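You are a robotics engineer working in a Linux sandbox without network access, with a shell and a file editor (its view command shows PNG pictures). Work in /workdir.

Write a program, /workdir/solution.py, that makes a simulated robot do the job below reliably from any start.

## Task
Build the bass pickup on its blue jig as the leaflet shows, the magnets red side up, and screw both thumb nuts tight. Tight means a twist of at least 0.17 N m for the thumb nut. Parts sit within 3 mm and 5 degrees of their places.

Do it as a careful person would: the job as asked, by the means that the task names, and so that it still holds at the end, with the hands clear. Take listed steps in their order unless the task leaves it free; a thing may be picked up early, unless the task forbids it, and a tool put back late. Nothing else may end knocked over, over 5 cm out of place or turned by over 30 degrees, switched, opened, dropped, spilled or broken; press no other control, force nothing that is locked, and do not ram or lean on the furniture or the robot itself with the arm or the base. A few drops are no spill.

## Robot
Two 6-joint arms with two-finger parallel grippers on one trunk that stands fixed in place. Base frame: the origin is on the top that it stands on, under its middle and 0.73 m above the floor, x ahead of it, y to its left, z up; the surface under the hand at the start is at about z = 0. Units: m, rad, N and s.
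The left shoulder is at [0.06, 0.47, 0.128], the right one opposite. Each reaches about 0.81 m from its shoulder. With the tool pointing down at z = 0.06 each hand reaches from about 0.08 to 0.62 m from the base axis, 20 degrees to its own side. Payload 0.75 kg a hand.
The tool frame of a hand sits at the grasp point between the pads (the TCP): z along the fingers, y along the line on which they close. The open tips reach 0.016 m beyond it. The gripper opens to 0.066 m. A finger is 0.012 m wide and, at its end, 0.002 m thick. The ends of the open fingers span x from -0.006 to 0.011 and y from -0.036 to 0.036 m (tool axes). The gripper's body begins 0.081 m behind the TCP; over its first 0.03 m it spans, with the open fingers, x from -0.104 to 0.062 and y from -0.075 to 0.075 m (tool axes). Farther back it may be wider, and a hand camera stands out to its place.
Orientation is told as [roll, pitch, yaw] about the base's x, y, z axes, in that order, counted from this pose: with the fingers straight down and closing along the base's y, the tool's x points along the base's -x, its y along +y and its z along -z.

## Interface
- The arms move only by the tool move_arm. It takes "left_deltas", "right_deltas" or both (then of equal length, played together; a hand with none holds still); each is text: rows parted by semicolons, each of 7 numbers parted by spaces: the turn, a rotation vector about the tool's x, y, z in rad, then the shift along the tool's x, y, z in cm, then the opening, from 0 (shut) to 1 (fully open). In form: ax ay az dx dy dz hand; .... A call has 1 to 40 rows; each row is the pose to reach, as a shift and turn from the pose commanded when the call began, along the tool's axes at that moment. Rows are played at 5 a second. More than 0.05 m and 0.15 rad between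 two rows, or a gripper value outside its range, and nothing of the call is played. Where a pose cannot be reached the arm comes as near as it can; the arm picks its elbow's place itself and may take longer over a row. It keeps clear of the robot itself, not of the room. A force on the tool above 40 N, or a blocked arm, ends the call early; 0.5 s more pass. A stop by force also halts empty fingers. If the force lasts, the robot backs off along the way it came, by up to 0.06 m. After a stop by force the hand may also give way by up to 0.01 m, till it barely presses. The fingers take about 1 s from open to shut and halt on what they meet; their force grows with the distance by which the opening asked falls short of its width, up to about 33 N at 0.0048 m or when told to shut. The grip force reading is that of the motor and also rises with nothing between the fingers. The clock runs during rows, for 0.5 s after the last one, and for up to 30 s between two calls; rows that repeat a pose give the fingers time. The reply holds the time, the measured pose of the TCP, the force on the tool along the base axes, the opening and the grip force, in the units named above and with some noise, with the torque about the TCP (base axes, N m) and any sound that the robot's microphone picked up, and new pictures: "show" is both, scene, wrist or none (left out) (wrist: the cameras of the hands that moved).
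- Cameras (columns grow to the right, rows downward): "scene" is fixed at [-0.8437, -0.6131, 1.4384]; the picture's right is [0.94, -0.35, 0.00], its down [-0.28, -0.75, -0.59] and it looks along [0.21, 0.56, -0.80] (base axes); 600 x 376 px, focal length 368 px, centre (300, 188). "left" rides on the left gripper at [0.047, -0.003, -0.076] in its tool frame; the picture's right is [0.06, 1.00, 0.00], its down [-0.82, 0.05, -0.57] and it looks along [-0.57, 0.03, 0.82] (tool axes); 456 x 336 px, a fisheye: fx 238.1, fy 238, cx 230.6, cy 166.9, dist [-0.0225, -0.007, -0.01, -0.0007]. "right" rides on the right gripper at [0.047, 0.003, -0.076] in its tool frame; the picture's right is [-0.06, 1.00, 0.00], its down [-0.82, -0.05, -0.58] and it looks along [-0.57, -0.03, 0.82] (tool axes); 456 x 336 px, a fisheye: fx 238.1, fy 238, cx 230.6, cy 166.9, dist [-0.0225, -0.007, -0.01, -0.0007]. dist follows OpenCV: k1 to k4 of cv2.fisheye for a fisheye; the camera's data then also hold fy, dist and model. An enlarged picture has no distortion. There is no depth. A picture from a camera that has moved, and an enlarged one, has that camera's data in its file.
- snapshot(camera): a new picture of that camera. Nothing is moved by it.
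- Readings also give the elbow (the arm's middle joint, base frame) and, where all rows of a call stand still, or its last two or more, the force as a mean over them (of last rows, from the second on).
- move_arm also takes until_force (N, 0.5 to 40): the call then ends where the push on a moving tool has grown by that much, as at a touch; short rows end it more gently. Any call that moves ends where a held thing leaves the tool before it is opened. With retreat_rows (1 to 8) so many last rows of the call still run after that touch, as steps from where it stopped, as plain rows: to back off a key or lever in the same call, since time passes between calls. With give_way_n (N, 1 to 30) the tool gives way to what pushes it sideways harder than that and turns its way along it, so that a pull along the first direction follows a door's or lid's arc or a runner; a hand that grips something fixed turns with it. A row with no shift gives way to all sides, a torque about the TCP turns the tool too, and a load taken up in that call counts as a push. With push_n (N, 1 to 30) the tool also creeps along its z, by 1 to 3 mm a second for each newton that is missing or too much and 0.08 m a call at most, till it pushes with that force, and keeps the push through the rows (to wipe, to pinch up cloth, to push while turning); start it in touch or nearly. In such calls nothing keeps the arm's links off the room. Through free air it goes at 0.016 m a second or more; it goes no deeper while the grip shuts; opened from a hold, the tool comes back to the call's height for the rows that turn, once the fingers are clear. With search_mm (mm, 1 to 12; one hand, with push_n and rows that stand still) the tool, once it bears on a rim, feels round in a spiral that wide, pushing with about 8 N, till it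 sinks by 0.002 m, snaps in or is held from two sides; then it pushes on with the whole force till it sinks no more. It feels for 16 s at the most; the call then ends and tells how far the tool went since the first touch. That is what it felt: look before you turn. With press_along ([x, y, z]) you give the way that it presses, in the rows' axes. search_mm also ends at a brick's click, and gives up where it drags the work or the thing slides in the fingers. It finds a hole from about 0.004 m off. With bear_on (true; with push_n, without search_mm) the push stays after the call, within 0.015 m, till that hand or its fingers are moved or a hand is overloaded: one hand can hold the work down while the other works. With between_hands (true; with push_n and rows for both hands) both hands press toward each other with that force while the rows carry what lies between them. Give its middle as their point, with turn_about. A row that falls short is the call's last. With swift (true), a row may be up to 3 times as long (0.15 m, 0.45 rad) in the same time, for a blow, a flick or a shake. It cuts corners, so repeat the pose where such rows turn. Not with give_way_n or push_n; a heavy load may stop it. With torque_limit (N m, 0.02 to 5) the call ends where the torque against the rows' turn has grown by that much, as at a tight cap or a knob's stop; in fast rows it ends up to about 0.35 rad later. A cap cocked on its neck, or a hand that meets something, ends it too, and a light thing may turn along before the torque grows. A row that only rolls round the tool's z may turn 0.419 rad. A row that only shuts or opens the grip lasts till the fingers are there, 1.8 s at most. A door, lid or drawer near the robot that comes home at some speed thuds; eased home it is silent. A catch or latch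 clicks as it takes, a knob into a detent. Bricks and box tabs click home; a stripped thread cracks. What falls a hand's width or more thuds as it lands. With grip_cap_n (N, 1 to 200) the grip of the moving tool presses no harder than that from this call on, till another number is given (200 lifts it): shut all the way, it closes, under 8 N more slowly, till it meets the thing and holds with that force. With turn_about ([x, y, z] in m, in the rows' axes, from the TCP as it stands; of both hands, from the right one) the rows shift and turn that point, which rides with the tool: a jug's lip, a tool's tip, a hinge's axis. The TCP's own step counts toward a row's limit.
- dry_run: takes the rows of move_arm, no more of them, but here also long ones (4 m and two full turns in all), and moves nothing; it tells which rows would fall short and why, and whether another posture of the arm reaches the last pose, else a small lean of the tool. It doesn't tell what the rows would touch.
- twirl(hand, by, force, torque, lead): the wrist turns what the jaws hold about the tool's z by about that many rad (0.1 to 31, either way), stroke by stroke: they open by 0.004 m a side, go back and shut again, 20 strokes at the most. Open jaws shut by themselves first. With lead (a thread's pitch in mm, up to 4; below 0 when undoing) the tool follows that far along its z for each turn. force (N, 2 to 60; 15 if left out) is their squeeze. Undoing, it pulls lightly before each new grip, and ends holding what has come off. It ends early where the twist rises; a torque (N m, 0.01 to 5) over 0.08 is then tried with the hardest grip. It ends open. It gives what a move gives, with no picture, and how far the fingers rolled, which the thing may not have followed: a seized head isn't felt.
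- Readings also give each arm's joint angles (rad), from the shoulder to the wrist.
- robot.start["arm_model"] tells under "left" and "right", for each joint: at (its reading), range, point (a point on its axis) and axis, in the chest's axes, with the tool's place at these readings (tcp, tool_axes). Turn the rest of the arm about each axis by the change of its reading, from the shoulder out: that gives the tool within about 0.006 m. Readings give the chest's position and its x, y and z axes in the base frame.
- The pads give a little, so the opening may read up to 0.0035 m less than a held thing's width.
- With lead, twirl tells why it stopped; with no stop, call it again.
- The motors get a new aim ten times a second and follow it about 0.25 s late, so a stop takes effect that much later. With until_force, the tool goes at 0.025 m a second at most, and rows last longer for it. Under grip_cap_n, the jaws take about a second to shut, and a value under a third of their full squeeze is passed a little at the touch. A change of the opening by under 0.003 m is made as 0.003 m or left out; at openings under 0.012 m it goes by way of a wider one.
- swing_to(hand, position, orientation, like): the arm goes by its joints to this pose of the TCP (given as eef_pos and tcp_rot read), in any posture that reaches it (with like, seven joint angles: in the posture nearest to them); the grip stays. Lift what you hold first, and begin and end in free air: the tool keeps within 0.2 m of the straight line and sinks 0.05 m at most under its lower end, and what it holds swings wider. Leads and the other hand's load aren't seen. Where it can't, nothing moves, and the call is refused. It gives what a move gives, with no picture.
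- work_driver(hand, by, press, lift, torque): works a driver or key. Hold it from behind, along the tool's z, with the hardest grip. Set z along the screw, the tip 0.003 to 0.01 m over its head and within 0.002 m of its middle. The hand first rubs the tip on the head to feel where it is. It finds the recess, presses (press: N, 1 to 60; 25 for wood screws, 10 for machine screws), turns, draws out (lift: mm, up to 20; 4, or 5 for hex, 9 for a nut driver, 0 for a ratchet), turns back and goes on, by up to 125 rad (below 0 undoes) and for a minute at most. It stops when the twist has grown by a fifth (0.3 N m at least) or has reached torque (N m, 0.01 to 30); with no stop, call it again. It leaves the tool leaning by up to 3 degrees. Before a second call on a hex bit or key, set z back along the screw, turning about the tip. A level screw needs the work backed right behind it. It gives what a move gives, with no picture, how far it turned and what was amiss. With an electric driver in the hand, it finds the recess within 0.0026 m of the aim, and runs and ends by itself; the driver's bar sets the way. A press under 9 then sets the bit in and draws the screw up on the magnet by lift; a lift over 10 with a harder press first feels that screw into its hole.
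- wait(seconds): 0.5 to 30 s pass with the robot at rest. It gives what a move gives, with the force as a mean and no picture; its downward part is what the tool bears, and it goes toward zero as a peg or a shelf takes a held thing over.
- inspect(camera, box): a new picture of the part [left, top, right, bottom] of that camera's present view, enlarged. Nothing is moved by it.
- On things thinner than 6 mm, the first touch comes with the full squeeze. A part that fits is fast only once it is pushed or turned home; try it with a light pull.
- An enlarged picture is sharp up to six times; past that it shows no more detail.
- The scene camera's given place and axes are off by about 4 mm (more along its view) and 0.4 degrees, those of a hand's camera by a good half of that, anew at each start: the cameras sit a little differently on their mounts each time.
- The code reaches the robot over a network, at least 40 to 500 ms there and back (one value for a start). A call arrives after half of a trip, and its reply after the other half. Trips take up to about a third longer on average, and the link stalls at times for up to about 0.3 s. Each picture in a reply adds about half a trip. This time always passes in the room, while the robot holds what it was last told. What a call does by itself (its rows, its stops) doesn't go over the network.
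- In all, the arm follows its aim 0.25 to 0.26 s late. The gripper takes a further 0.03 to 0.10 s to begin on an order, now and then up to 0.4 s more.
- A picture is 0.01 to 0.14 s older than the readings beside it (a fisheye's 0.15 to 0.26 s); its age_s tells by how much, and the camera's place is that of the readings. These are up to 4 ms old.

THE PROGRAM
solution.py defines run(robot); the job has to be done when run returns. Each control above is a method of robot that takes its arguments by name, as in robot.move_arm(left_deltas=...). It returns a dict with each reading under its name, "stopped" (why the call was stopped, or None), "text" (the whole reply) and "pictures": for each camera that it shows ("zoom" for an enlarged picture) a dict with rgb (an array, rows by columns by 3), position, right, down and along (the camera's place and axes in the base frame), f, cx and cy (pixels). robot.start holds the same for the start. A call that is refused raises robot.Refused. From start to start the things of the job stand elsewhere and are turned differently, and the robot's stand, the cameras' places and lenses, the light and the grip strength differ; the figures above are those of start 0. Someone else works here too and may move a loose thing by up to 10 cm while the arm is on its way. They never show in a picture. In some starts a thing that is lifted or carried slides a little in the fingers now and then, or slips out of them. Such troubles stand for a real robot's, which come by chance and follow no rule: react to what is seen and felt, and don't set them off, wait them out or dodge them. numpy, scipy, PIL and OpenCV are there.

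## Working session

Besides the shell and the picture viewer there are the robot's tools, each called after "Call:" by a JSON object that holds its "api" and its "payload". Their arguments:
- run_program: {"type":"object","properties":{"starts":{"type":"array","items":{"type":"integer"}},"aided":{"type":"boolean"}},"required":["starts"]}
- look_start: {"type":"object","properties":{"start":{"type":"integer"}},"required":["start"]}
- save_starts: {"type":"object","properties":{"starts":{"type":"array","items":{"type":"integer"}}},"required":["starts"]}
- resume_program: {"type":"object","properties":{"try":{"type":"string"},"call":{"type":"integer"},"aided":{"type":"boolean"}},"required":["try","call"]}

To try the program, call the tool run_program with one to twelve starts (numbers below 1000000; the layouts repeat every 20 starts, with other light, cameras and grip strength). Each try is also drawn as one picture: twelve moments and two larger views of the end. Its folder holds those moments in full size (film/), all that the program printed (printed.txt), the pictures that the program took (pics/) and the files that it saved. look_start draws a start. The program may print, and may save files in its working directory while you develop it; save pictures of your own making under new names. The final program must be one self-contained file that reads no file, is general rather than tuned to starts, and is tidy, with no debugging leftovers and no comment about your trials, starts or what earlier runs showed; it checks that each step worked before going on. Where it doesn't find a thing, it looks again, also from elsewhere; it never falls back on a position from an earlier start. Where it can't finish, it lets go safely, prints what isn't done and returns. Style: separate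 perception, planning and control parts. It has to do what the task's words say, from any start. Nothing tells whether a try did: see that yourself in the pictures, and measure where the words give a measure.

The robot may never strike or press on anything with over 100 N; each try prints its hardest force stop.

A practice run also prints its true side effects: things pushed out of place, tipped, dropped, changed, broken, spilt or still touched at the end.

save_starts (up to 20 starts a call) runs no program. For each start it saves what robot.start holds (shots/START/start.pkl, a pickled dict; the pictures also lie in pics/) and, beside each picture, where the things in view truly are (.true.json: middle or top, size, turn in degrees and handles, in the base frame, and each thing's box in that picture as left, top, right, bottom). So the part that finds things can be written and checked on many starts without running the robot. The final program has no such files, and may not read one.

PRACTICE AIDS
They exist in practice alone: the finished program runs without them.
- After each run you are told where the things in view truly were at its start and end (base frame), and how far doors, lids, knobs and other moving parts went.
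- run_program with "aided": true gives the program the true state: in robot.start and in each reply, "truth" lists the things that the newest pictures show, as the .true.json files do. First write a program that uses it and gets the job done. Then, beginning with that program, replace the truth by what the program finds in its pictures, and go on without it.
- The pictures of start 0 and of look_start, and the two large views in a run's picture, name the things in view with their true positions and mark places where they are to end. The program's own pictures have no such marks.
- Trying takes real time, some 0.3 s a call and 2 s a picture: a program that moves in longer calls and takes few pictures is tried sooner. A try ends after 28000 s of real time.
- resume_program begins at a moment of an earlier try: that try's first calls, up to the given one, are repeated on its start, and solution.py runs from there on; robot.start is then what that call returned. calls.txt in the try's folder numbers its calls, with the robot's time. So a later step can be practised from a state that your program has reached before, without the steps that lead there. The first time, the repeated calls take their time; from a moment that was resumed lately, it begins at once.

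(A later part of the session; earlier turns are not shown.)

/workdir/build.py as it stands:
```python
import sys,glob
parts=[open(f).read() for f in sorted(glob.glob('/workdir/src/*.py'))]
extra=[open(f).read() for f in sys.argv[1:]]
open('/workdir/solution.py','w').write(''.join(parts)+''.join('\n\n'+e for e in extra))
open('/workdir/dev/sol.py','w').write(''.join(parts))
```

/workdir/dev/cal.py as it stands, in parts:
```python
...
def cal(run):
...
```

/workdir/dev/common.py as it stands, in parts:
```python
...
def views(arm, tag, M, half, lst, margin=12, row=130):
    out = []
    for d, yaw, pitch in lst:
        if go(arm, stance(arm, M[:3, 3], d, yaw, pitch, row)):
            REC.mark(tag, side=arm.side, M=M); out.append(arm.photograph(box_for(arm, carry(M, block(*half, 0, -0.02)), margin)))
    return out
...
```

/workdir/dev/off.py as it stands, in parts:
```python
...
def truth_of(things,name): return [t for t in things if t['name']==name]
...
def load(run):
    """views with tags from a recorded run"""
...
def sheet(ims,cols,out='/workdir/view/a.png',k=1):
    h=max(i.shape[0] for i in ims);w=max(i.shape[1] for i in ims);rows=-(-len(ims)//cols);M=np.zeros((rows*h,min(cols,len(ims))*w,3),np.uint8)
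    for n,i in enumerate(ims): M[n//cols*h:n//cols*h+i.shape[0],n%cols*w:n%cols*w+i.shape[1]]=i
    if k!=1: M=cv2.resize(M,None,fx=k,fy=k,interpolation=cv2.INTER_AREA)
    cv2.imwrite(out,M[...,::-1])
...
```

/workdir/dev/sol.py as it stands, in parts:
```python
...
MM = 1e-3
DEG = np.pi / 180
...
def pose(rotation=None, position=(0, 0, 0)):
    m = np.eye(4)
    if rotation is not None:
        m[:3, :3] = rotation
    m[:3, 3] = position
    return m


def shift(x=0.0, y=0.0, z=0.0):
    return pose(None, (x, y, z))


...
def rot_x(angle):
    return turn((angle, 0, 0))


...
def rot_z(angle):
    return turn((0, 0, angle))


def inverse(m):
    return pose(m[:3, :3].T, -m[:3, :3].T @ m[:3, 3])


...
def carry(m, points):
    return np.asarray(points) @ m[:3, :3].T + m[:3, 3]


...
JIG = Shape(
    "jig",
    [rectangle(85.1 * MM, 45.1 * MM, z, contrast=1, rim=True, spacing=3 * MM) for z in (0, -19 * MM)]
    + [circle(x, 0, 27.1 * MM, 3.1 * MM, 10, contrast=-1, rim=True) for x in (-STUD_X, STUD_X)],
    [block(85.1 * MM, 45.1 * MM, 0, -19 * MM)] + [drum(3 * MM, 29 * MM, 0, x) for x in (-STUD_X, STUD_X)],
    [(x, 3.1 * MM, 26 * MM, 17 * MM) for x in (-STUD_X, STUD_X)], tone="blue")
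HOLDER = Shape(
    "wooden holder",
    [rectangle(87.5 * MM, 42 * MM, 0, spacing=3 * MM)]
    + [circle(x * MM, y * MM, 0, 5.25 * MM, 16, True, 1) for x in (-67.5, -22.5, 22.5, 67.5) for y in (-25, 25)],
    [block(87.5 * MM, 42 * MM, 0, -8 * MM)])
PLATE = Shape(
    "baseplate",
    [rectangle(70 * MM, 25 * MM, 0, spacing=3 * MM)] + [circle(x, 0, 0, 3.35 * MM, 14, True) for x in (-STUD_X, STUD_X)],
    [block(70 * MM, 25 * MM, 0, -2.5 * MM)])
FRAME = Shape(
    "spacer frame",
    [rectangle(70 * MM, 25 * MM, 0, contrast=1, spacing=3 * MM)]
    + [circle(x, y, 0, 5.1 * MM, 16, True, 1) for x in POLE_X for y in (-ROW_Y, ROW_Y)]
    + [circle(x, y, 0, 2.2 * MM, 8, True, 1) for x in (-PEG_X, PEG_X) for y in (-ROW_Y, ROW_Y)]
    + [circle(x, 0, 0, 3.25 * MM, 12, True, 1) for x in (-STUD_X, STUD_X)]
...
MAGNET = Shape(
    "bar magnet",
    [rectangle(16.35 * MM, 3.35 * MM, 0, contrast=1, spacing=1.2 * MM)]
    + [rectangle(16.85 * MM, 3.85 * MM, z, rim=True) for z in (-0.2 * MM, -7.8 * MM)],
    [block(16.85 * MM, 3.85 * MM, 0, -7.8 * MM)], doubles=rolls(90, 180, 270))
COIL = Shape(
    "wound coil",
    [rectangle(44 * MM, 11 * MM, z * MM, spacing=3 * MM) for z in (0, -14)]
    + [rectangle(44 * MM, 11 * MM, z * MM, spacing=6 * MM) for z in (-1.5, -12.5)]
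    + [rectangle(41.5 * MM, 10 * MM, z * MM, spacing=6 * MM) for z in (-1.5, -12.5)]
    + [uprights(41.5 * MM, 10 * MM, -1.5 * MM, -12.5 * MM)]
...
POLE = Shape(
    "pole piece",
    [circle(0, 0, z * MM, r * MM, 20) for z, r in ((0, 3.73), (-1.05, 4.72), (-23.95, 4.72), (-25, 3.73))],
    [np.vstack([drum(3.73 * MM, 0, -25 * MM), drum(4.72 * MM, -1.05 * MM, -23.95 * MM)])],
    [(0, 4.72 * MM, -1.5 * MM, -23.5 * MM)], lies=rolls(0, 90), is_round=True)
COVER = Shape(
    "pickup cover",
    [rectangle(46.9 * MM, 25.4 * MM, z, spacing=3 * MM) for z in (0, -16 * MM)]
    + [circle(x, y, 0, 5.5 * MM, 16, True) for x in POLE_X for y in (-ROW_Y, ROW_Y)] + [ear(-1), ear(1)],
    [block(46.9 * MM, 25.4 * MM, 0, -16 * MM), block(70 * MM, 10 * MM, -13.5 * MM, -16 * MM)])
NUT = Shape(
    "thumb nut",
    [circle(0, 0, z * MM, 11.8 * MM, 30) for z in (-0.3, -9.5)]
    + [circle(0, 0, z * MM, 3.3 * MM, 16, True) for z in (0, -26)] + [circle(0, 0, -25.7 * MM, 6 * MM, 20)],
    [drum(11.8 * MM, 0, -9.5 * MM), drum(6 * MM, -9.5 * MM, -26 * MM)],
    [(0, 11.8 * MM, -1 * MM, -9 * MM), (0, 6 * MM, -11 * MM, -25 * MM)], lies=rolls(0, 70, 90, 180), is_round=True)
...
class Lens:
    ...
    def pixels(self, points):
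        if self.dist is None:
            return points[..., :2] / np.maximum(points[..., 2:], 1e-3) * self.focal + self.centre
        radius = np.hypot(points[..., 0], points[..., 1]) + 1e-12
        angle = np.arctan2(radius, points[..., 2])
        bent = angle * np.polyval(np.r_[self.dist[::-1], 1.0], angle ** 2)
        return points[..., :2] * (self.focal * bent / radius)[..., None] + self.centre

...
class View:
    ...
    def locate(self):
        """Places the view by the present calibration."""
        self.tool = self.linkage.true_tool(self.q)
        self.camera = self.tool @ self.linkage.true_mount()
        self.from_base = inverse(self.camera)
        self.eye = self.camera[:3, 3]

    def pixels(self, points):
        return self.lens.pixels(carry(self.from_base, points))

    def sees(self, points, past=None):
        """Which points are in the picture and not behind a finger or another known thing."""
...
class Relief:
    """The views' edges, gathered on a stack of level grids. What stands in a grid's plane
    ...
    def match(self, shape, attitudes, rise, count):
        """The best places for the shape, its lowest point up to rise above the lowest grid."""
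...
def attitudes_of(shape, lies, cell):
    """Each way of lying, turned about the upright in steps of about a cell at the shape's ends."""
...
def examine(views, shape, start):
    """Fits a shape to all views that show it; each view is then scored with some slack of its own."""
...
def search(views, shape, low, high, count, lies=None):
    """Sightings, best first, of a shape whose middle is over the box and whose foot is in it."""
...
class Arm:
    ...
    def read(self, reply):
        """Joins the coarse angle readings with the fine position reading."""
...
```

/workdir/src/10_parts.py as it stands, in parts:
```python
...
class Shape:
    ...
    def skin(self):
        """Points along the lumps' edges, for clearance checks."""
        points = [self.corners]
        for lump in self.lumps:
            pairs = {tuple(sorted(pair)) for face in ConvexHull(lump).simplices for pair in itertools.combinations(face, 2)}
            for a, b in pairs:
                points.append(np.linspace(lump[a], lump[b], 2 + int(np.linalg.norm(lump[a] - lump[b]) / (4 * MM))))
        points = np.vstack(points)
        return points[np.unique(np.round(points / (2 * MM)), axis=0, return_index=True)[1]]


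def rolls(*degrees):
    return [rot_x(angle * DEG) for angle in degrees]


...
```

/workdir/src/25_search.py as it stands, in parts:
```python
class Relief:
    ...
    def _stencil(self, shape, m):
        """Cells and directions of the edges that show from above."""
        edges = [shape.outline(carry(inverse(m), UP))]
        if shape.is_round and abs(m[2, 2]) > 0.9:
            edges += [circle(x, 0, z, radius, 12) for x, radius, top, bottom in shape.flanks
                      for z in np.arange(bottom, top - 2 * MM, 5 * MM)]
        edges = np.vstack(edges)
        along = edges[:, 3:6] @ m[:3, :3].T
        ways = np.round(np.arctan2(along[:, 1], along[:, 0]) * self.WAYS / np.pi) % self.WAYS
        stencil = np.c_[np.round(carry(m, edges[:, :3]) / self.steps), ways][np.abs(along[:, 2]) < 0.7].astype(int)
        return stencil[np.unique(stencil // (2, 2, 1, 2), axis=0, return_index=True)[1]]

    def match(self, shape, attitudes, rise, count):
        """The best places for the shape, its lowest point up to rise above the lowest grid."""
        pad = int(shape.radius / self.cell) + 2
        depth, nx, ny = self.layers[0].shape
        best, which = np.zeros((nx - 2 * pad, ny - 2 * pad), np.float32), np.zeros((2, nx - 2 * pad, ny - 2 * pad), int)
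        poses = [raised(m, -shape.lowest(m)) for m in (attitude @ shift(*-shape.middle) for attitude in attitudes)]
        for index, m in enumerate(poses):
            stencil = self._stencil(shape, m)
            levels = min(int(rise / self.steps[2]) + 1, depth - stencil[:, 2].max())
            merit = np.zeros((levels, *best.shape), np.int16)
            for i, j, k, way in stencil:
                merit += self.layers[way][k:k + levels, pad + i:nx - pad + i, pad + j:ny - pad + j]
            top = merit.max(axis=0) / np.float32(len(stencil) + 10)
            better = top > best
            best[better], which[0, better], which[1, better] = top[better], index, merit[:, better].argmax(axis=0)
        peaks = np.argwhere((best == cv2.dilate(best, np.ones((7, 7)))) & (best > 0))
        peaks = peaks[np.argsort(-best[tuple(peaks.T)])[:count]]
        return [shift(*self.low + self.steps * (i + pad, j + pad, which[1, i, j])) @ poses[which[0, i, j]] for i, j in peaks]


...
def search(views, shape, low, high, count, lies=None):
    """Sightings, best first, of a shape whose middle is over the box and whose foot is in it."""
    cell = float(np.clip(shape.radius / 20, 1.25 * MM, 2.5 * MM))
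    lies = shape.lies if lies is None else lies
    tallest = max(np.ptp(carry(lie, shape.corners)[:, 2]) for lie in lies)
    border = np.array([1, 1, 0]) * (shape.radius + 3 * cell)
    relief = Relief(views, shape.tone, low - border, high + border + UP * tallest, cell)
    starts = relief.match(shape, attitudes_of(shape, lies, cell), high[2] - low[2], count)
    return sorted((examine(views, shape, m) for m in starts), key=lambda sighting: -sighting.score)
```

View /workdir/view/a.png

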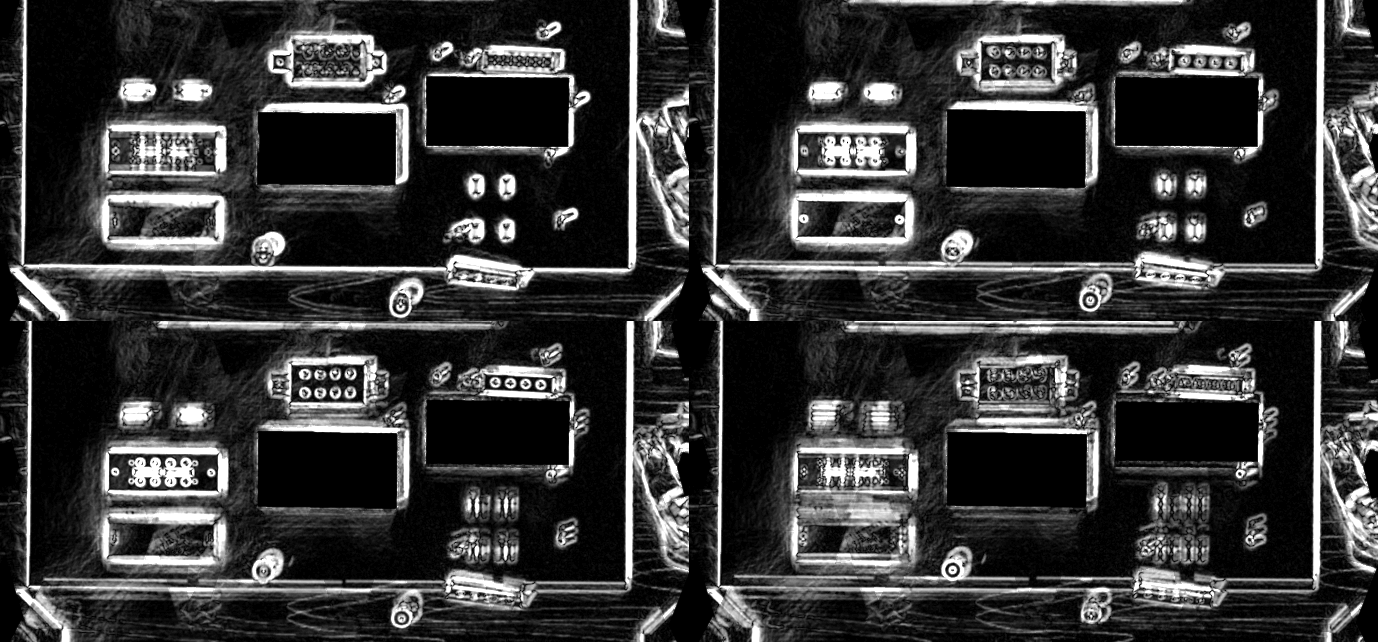

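```bash
cd /workdir/dev; cat > b.py <<'E'
from cal import *
ims=[]
for run in '0126':
    st,arms,V,P,rec=cal('009_start'+run);W=[v for v in V if v.tag=='survey']
    pickle.dump(([a.linkage.errors for a in arms.values()],{k.name:m for k,m in P.items()}),open(f'cal{run}.pkl','wb'))
    T=[t for v in V for t in (v.truth or [])]+st['truth'];T=list({(t['name'],tuple(t['centre'])):t for t in T}.values())
    fy=truth_of(T,'spacer frame')[0]['centre'][1];off=P[HOLDER]@inverse(shift(.365,fy-.415,.020)@rot_z(-np.pi/2))
    row=[]
    for t in truth_of(T,'pole piece')[:8]:
        m=off@shift(*t['centre'])@rot_z(t['yaw']*DEG)@rot_x(t['tilt']*DEG)@shift(z=.0125);n=0
        for v in W:
            if v.sees(carry(m,POLE.corners)).all() and n<3:
                n+=1;x,y=v.pixels(carry(m,POLE.middle)).astype(int);im=cv2.copyMakeBorder(v.rgb,40,40,40,40,0)[y+8:y+72,x+8:x+72].copy()
                p=v.pixels(m[:3,3])-(x-32,y-32);im[int(p[1])%64,int(p[0])%64]=(255,0,0);row.append(im)
        row+=[np.zeros((64,64,3),np.uint8)]*(3-n)
    ims+=row+[np.zeros((64,64,3),np.uint8)]*(24-len(row))
sheet(ims,12,k=2)
E
python3 b.py
```

```text
(no output)
```

View /workdir/view/a.png

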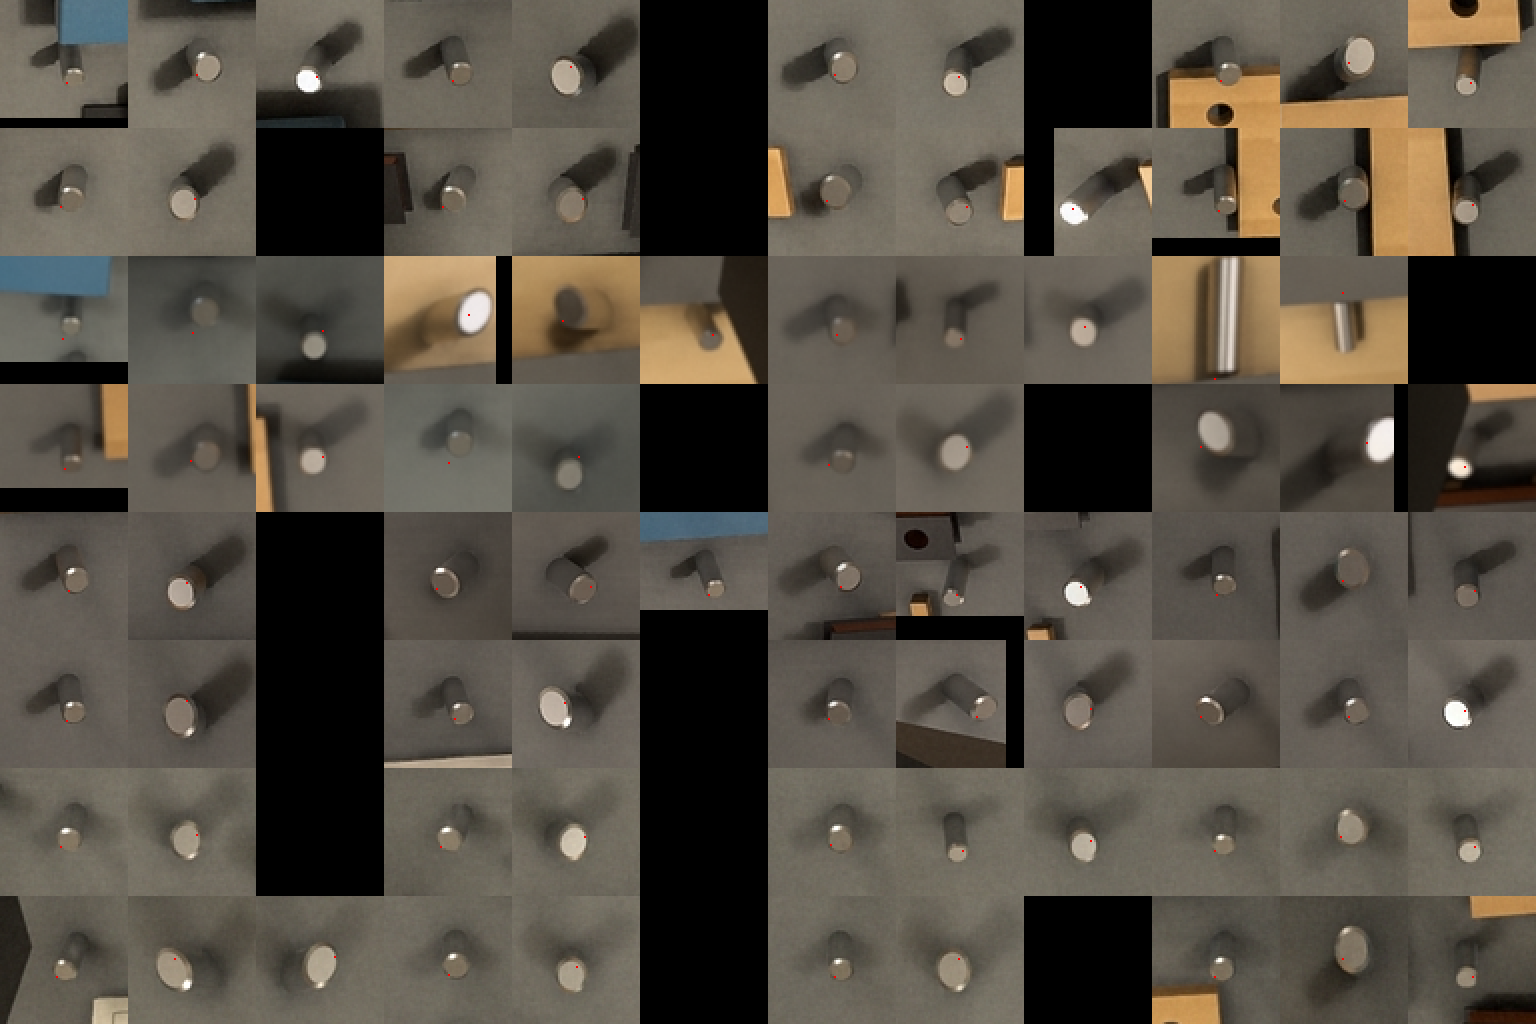

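```bash
cd /workdir/dev; cat > surv.py <<'E'
from off import *
import time,sol
SH={s.name:s for s in(JIG,HOLDER,PLATE,FRAME,MAGNET,COIL,POLE,COVER,NUT)}
def survey(run):
    st,arms,V=load('009_start'+run);E,P=pickle.load(open(f'cal{run}.pkl','rb'));P={SH[k]:m for k,m in P.items()}
    for a,e in zip(arms.values(),E):a.linkage.errors=e
    for v in V:v.locate()
    T=[t for v in V for t in (v.truth or [])]+st['truth'];T=list({(t['name'],tuple(t['centre'])):t for t in T}.values())
    fy=truth_of(T,'spacer frame')[0]['centre'][1];off=shift(*(P[JIG][:3,3]-[.32,fy-.205,.0372]))
    for t in T:t['at']=carry(off,t['centre'])
    return [v for v in V if v.tag=='survey'],P,T,arms,V
E
cat > a.py <<'E'
from surv import *
for run in sys.argv[1]:
    W,P,T,arms,V=survey(run)
    try: known=[(SH[k],m) for k,m in pickle.load(open(f'known{run}.pkl','rb'))]
    except FileNotFoundError:
        known=[(JIG,P[JIG]),(HOLDER,P[HOLDER])]
        for sh,n in((FRAME,1),(COVER,1),(PLATE,1),(COIL,2),(MAGNET,2),(NUT,2)):
            for v in W:v.others=list(known)
            S=search(W,sh,np.array([.1,-.42,0]),np.array([.5,.44,.021]),n+4)
            tr=np.array([t['at'] for t in T if t['name']==sh.name]);d=[np.linalg.norm(tr[:,:2]-carry(s.pose,sh.middle)[:2],axis=1).min()*1e3 for s in S]
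            print(run,sh.name,len(tr),' '.join('%.2f%s'%(s.score,'*' if e<8 else '(%d,%d)'%tuple(s.pose[:2,3]*1e3) if i<n+1 else '') for i,(s,e) in enumerate(zip(S,d))))
            known+=[(sh,s.pose) for s in S[:n]]
        pickle.dump([(s.name,m) for s,m in known],open(f'known{run}.pkl','wb'))
    for v in W:v.others=list(known)
    sh=POLE;tr=np.array([t['at'] for t in T if t['name']==sh.name]);cell=1.25*MM
    R=Relief(W,'colour',np.array([.08,-.44,0]),np.array([.52,.46,.04]),cell)
    for lie in sh.lies:
        M=R.match(sh,attitudes_of(sh,[lie],cell),.0135,20);S=[examine(W,sh,m) for m in M]
        d=[np.linalg.norm(tr[:,:2]-carry(m,sh.middle)[:2],axis=1).min()*1e3 for m in M]
        print(run,len(tr),' '.join('%.2f%s'%(s.score,'*' if e<6 else '(%d,%d)'%tuple(s.pose[:2,3]*1e3) if i<9 else '') for i,(s,e) in enumerate(zip(S,d))))
E
python3 a.py 0126
```

```text
0 spacer frame 1 0.94* 0.58(311,217) 0.57 0.44 0.32
0 pickup cover 1 0.83* 0.53(422,11) 0.34 0.31 0.28
0 baseplate 1 0.91* 0.46(312,236) 0.31 0.31 0.31
0 wound coil 2 0.59* 0.55(318,-67) 0.37* 0.36 0.30 0.15
0 bar magnet 2 0.79* 0.78* 0.56(167,-158) 0.49 0.34 0.33
0 thumb nut 1 0.78* 0.74(189,110) 0.50(337,172) 0.44 0.38 0.32
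0 8 0.75* 0.62* 0.76* 0.35(441,-116) 0.68* 0.75* 0.72* 0.64* 0.43(465,-253) 0.45 0.43 0.36 0.39 0.38 0.38 0.33 0.44 0.41 0.55 0.35
0 8 0.55(279,-192) 0.56(279,-154) 0.56(222,-153) 0.56(225,-191) 0.58(332,190) 0.50(387,179) 0.59(164,-184) 0.58(384,187) 0.36(343,189) 0.51 0.41 0.57* 0.55 0.54 0.46 0.54 0.65 0.47 0.49 0.45
1 spacer frame 1 0.66* 0.42(314,222) 0.34 0.29 0.23
1 pickup cover 1 0.60* 0.40(449,1) 0.39 0.14 0.13
1 baseplate 1 0.79* 0.69(343,17) 0.67 0.58 0.47
1 wound coil 2 0.59* 0.54* 0.35(322,-65) 0.21 0.20 0.17
1 bar magnet 2 0.64* 0.56* 0.42(367,38) 0.41 0.27 0.25
1 thumb nut 1 0.58* 0.57(118,46) 0.43(342,215) 0.41 0.32 0.23
1 8 0.62* 0.47* 0.51* 0.54* 0.23(283,-259) 0.29(475,-318) 0.32(266,-420) 0.44(474,-297) 0.40* 0.52* 0.54* 0.45 0.41 0.32 0.20 0.30 0.29 0.27 0.35 0.56
1 8 0.42(231,-188) 0.46(231,-151) 0.57* 0.64(388,192) 0.45(393,184) 0.56(249,228) 0.42(283,-265) 0.52(337,236) 0.38(293,-218) 0.61 0.52 0.35 0.48 0.56 0.46 0.44 0.54 0.46 0.40 0.34
2 spacer frame 1 0.97* 0.57(318,219) 0.36 0.35 0.29
2 pickup cover 1 0.89* 0.55(359,354) 0.53 0.32 0.29
2 baseplate 1 0.92* 0.71(320,240) 0.37 0.35 0.34
2 wound coil 2 0.66* 0.65* 0.45(325,-63) 0.41 0.38 0.17
2 bar magnet 2 0.87* 0.83* 0.40(371,33) 0.37 0.37 0.36
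2 thumb nut 2 0.82* 0.79* 0.42(344,174) 0.39 0.32 0.31
2 8 0.75* 0.69* 0.72* 0.65* 0.70* 0.35(343,-304) 0.36(440,-249) 0.45(451,-114) 0.70* 0.45 0.61* 0.37 0.39 0.42 0.38 0.44 0.37 0.37 0.61* 0.33
2 8 0.59(230,-151) 0.59(232,-189) 0.51(348,-307) 0.49(393,182) 0.71(392,191) 0.40(408,-10) 0.54* 0.54(431,-51) 0.54(254,-228) 0.59 0.49 0.48 0.59 0.45 0.45 0.52 0.52 0.42 0.43 0.48
6 spacer frame 1 0.91* 0.53(316,217) 0.52 0.41 0.37
6 pickup cover 1 0.88* 0.61(429,29) 0.59 0.31 0.30
6 baseplate 1 0.88* 0.68(317,237) 0.39 0.27 0.26
6 wound coil 2 0.86* 0.52(356,14) 0.20(378,-13) 0.19 0.18 0.17
6 bar magnet 2 0.79* 0.77* 0.33(347,199) 0.33 0.32 0.31
6 thumb nut 1 0.82(239,26) 0.69(142,103) 0.53(342,192) 0.41 0.41 0.15
6 8 0.60* 0.65* 0.58* 0.63* 0.44* 0.65* 0.65* 0.49(206,-129) 0.48(186,-130) 0.50 0.49 0.62* 0.52 0.31 0.55 0.51 0.35 0.15 0.38 0.25
6 8 0.50(337,200) 0.56(283,-191) 0.54(228,-191) 0.60(225,-153) 0.29(348,196) 0.52(390,189) 0.65(252,185) 0.67(252,175) 0.49(391,252) 0.67 0.37 0.55 0.52 0.46 0.53 0.44 0.67 0.55 0.41 0.52
```

```bash
cd /workdir; python3 - <<'E'
s=open('src/25_search.py').read()
s=s.replace('''        return stencil[np.unique(stencil // (2, 2, 1, 2), axis=0, return_index=True)[1]]
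''','''        stencil = stencil[np.unique(stencil // (2, 2, 1, 2), axis=0, return_index=True)[1]]
        groups = [stencil[stencil[:, 3] == way] for way in range(self.WAYS)]
        most = max(6, len(stencil) // 6)
        return np.vstack([group[::1 + len(group) // most] for group in groups])
''').replace('"""Cells and directions of the edges that show from above."""','"""Cells and directions of the edges that show from above; no one direction may outweigh the rest."""')
s=s.replace('''    def match(self, shape, attitudes, rise, count):
        """The best places for the shape, its lowest point up to rise above the lowest grid."""''','''    def match(self, shape, attitudes, rise):
        """Places for the shape, best first, with its lowest point up to rise above the lowest grid."""''').replace("[:count]]\n","[:200]]\n")
s=s.replace('''    starts = relief.match(shape, attitudes_of(shape, lies, cell), high[2] - low[2], count)
    return sorted((examine(views, shape, m) for m in starts), key=lambda sighting: -sighting.score)''','''    starts = relief.match(shape, attitudes_of(shape, lies, cell), high[2] - low[2])
    free = (m for m in starts if all(clearance(shape, m, *other) > -2.5 * MM for other in views[0].others))
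    return sorted((examine(views, shape, m) for m in itertools.islice(free, count)), key=lambda found: -found.score)''')
open('src/25_search.py','w').write(s)
s=open('src/10_parts.py').read()
s=s.replace('''def rolls(''','''def clearance(shape, m, other, other_m):
    """About the gap between two things; below zero where they overlap."""
    apart = np.linalg.norm(carry(m, shape.middle) - carry(other_m, other.middle)) - shape.radius - other.radius
    if apart > 15 * MM:
        return apart
    relative = inverse(other_m) @ m
    return min((points @ planes[:, :3].T + planes[:, 3]).max(axis=1).min()
               for points, solids in ((carry(relative, shape.skin), other.solids),
                                      (carry(inverse(relative), other.skin), shape.solids))
               for planes in solids)


def rolls(''',1)
s=s.replace('''        points = [self.corners]
''','''        points = [self.corners, self.middle[None]]
''')
open('src/10_parts.py','w').write(s)
E
python3 build.py; cd dev; rm known?.pkl; python3 - <<'E'
s=open('a.py').read()
s=s[:s.index("    R=Relief")]+'''    for lie in sh.lies:
        S=search(W,sh,np.array([.1,-.42,0]),np.array([.5,.44,.0135]),14,[lie])
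        d=[np.linalg.norm(tr[:,:2]-carry(s.pose,sh.middle)[:2],axis=1).min()*1e3 for s in S]
        print(run,len(tr),' '.join('%.2f%s'%(s.score,'*' if e<6 else '(%d,%d)'%tuple(s.pose[:2,3]*1e3) if i<9 else '') for i,(s,e) in enumerate(zip(S,d))))
'''
open('a.py','w').write(s)
E
time python3 a.py 0126
```

```text
0 spacer frame 1 0.94* 0.58(311,217) 0.57 0.38 0.21
0 pickup cover 1 0.83* 0.55(422,49) 0.52 0.32 0.28
0 baseplate 1 0.91* 0.58(312,235) 0.45 0.22 0.20
0 wound coil 2 0.88* 0.70* 0.69(423,-188) 0.60 0.52 0.13
0 bar magnet 2 0.79* 0.78* 0.44* 0.32 0.30 0.17
0 thumb nut 1 0.78* 0.74(189,110) 0.51(213,-159) 0.39 0.39 0.32
0 8 0.75* 0.75* 0.75* 0.73* 0.71* 0.65* 0.61* 0.51(219,-142) 0.48(383,-53) 0.41 0.38 0.38 0.37 0.37
0 8 0.56(312,169) 0.56(443,-121) 0.55(280,-195) 0.54(239,168) 0.54(319,169) 0.52(249,168) 0.51(280,-156) 0.51(252,168) 0.50(338,168) 0.46 0.45 0.43 0.42 0.37
1 spacer frame 1 0.71* 0.42(314,222) 0.25 0.23 0.20
1 pickup cover 1 0.60* 0.40(449,1) 0.39 0.23 0.20
1 baseplate 1 0.79* 0.66(318,239) 0.52 0.46 0.38
1 wound coil 2 0.61* 0.54* 0.40(274,-188) 0.39 0.35 0.35
1 bar magnet 2 0.60* 0.59* 0.36(165,-262) 0.32 0.28 0.14
1 thumb nut 1 0.58* 0.57(118,46) 0.40(160,-234) 0.32 0.30 0.19
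1 8 0.62* 0.58* 0.57(167,-242) 0.56* 0.55* 0.54* 0.52* 0.46(474,-297) 0.45* 0.34 0.32 0.30 0.27 0.24
1 8 0.66(366,-260) 0.51(359,-261) 0.50(392,182) 0.47(343,211) 0.47(343,172) 0.47* 0.43(342,190) 0.42(231,-191) 0.40(293,-221) 0.40 0.39* 0.36 0.32 0.32
2 spacer frame 1 0.97* 0.57(318,219) 0.36 0.29 0.21
2 pickup cover 1 0.89* 0.55(359,354) 0.51 0.32 0.28
2 baseplate 1 0.92* 0.67(319,239) 0.53 0.49 0.34
2 wound coil 2 0.77* 0.76* 0.36(304,165) 0.33 0.28 0.22
2 bar magnet 2 0.87* 0.83* 0.33(365,-366) 0.30 0.28 0.25
2 thumb nut 2 0.82* 0.79* 0.36(221,-193) 0.34 0.23 0.22
2 8 0.75* 0.75* 0.70* 0.69* 0.69* 0.66* 0.63* 0.43(479,-256) 0.40(438,-249) 0.40 0.40 0.37 0.32 0.30
2 8 0.55(323,171) 0.54(433,333) 0.53(232,-191) 0.52(453,-120) 0.49(406,331) 0.49(232,-153) 0.48(377,332) 0.48(294,-221) 0.40(362,330) 0.39 0.38 0.37 0.32 0.28
6 spacer frame 1 0.91* 0.53(316,217) 0.52 0.45 0.40
6 pickup cover 1 0.88* 0.61(429,29) 0.59 0.29 0.28
6 baseplate 1 0.88* 0.78(317,236) 0.39 0.33 0.24
6 wound coil 2 0.86* 0.77* 0.42(262,-146) 0.37 0.31 0.26
6 bar magnet 2 0.79* 0.76* 0.24(328,204) 0.22 0.22 0.18
6 thumb nut 1 0.82(239,26) 0.69(142,103) 0.48* 0.36 0.32 0.15
6 8 0.66* 0.66* 0.65* 0.63* 0.62* 0.61* 0.59* 0.52(165,118) 0.52(164,89) 0.50* 0.47 0.38 0.35 0.33
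6 8 0.66(337,176) 0.59(230,-153) 0.58(229,-191) 0.57(285,-191) 0.53(336,165) 0.51(344,170) 0.51(325,173) 0.50(316,173) 0.48(392,178) 0.45 0.44 0.36 0.29 0.17
real	1m38.330s
user	1m30.324s
sys	0m5.373s
```

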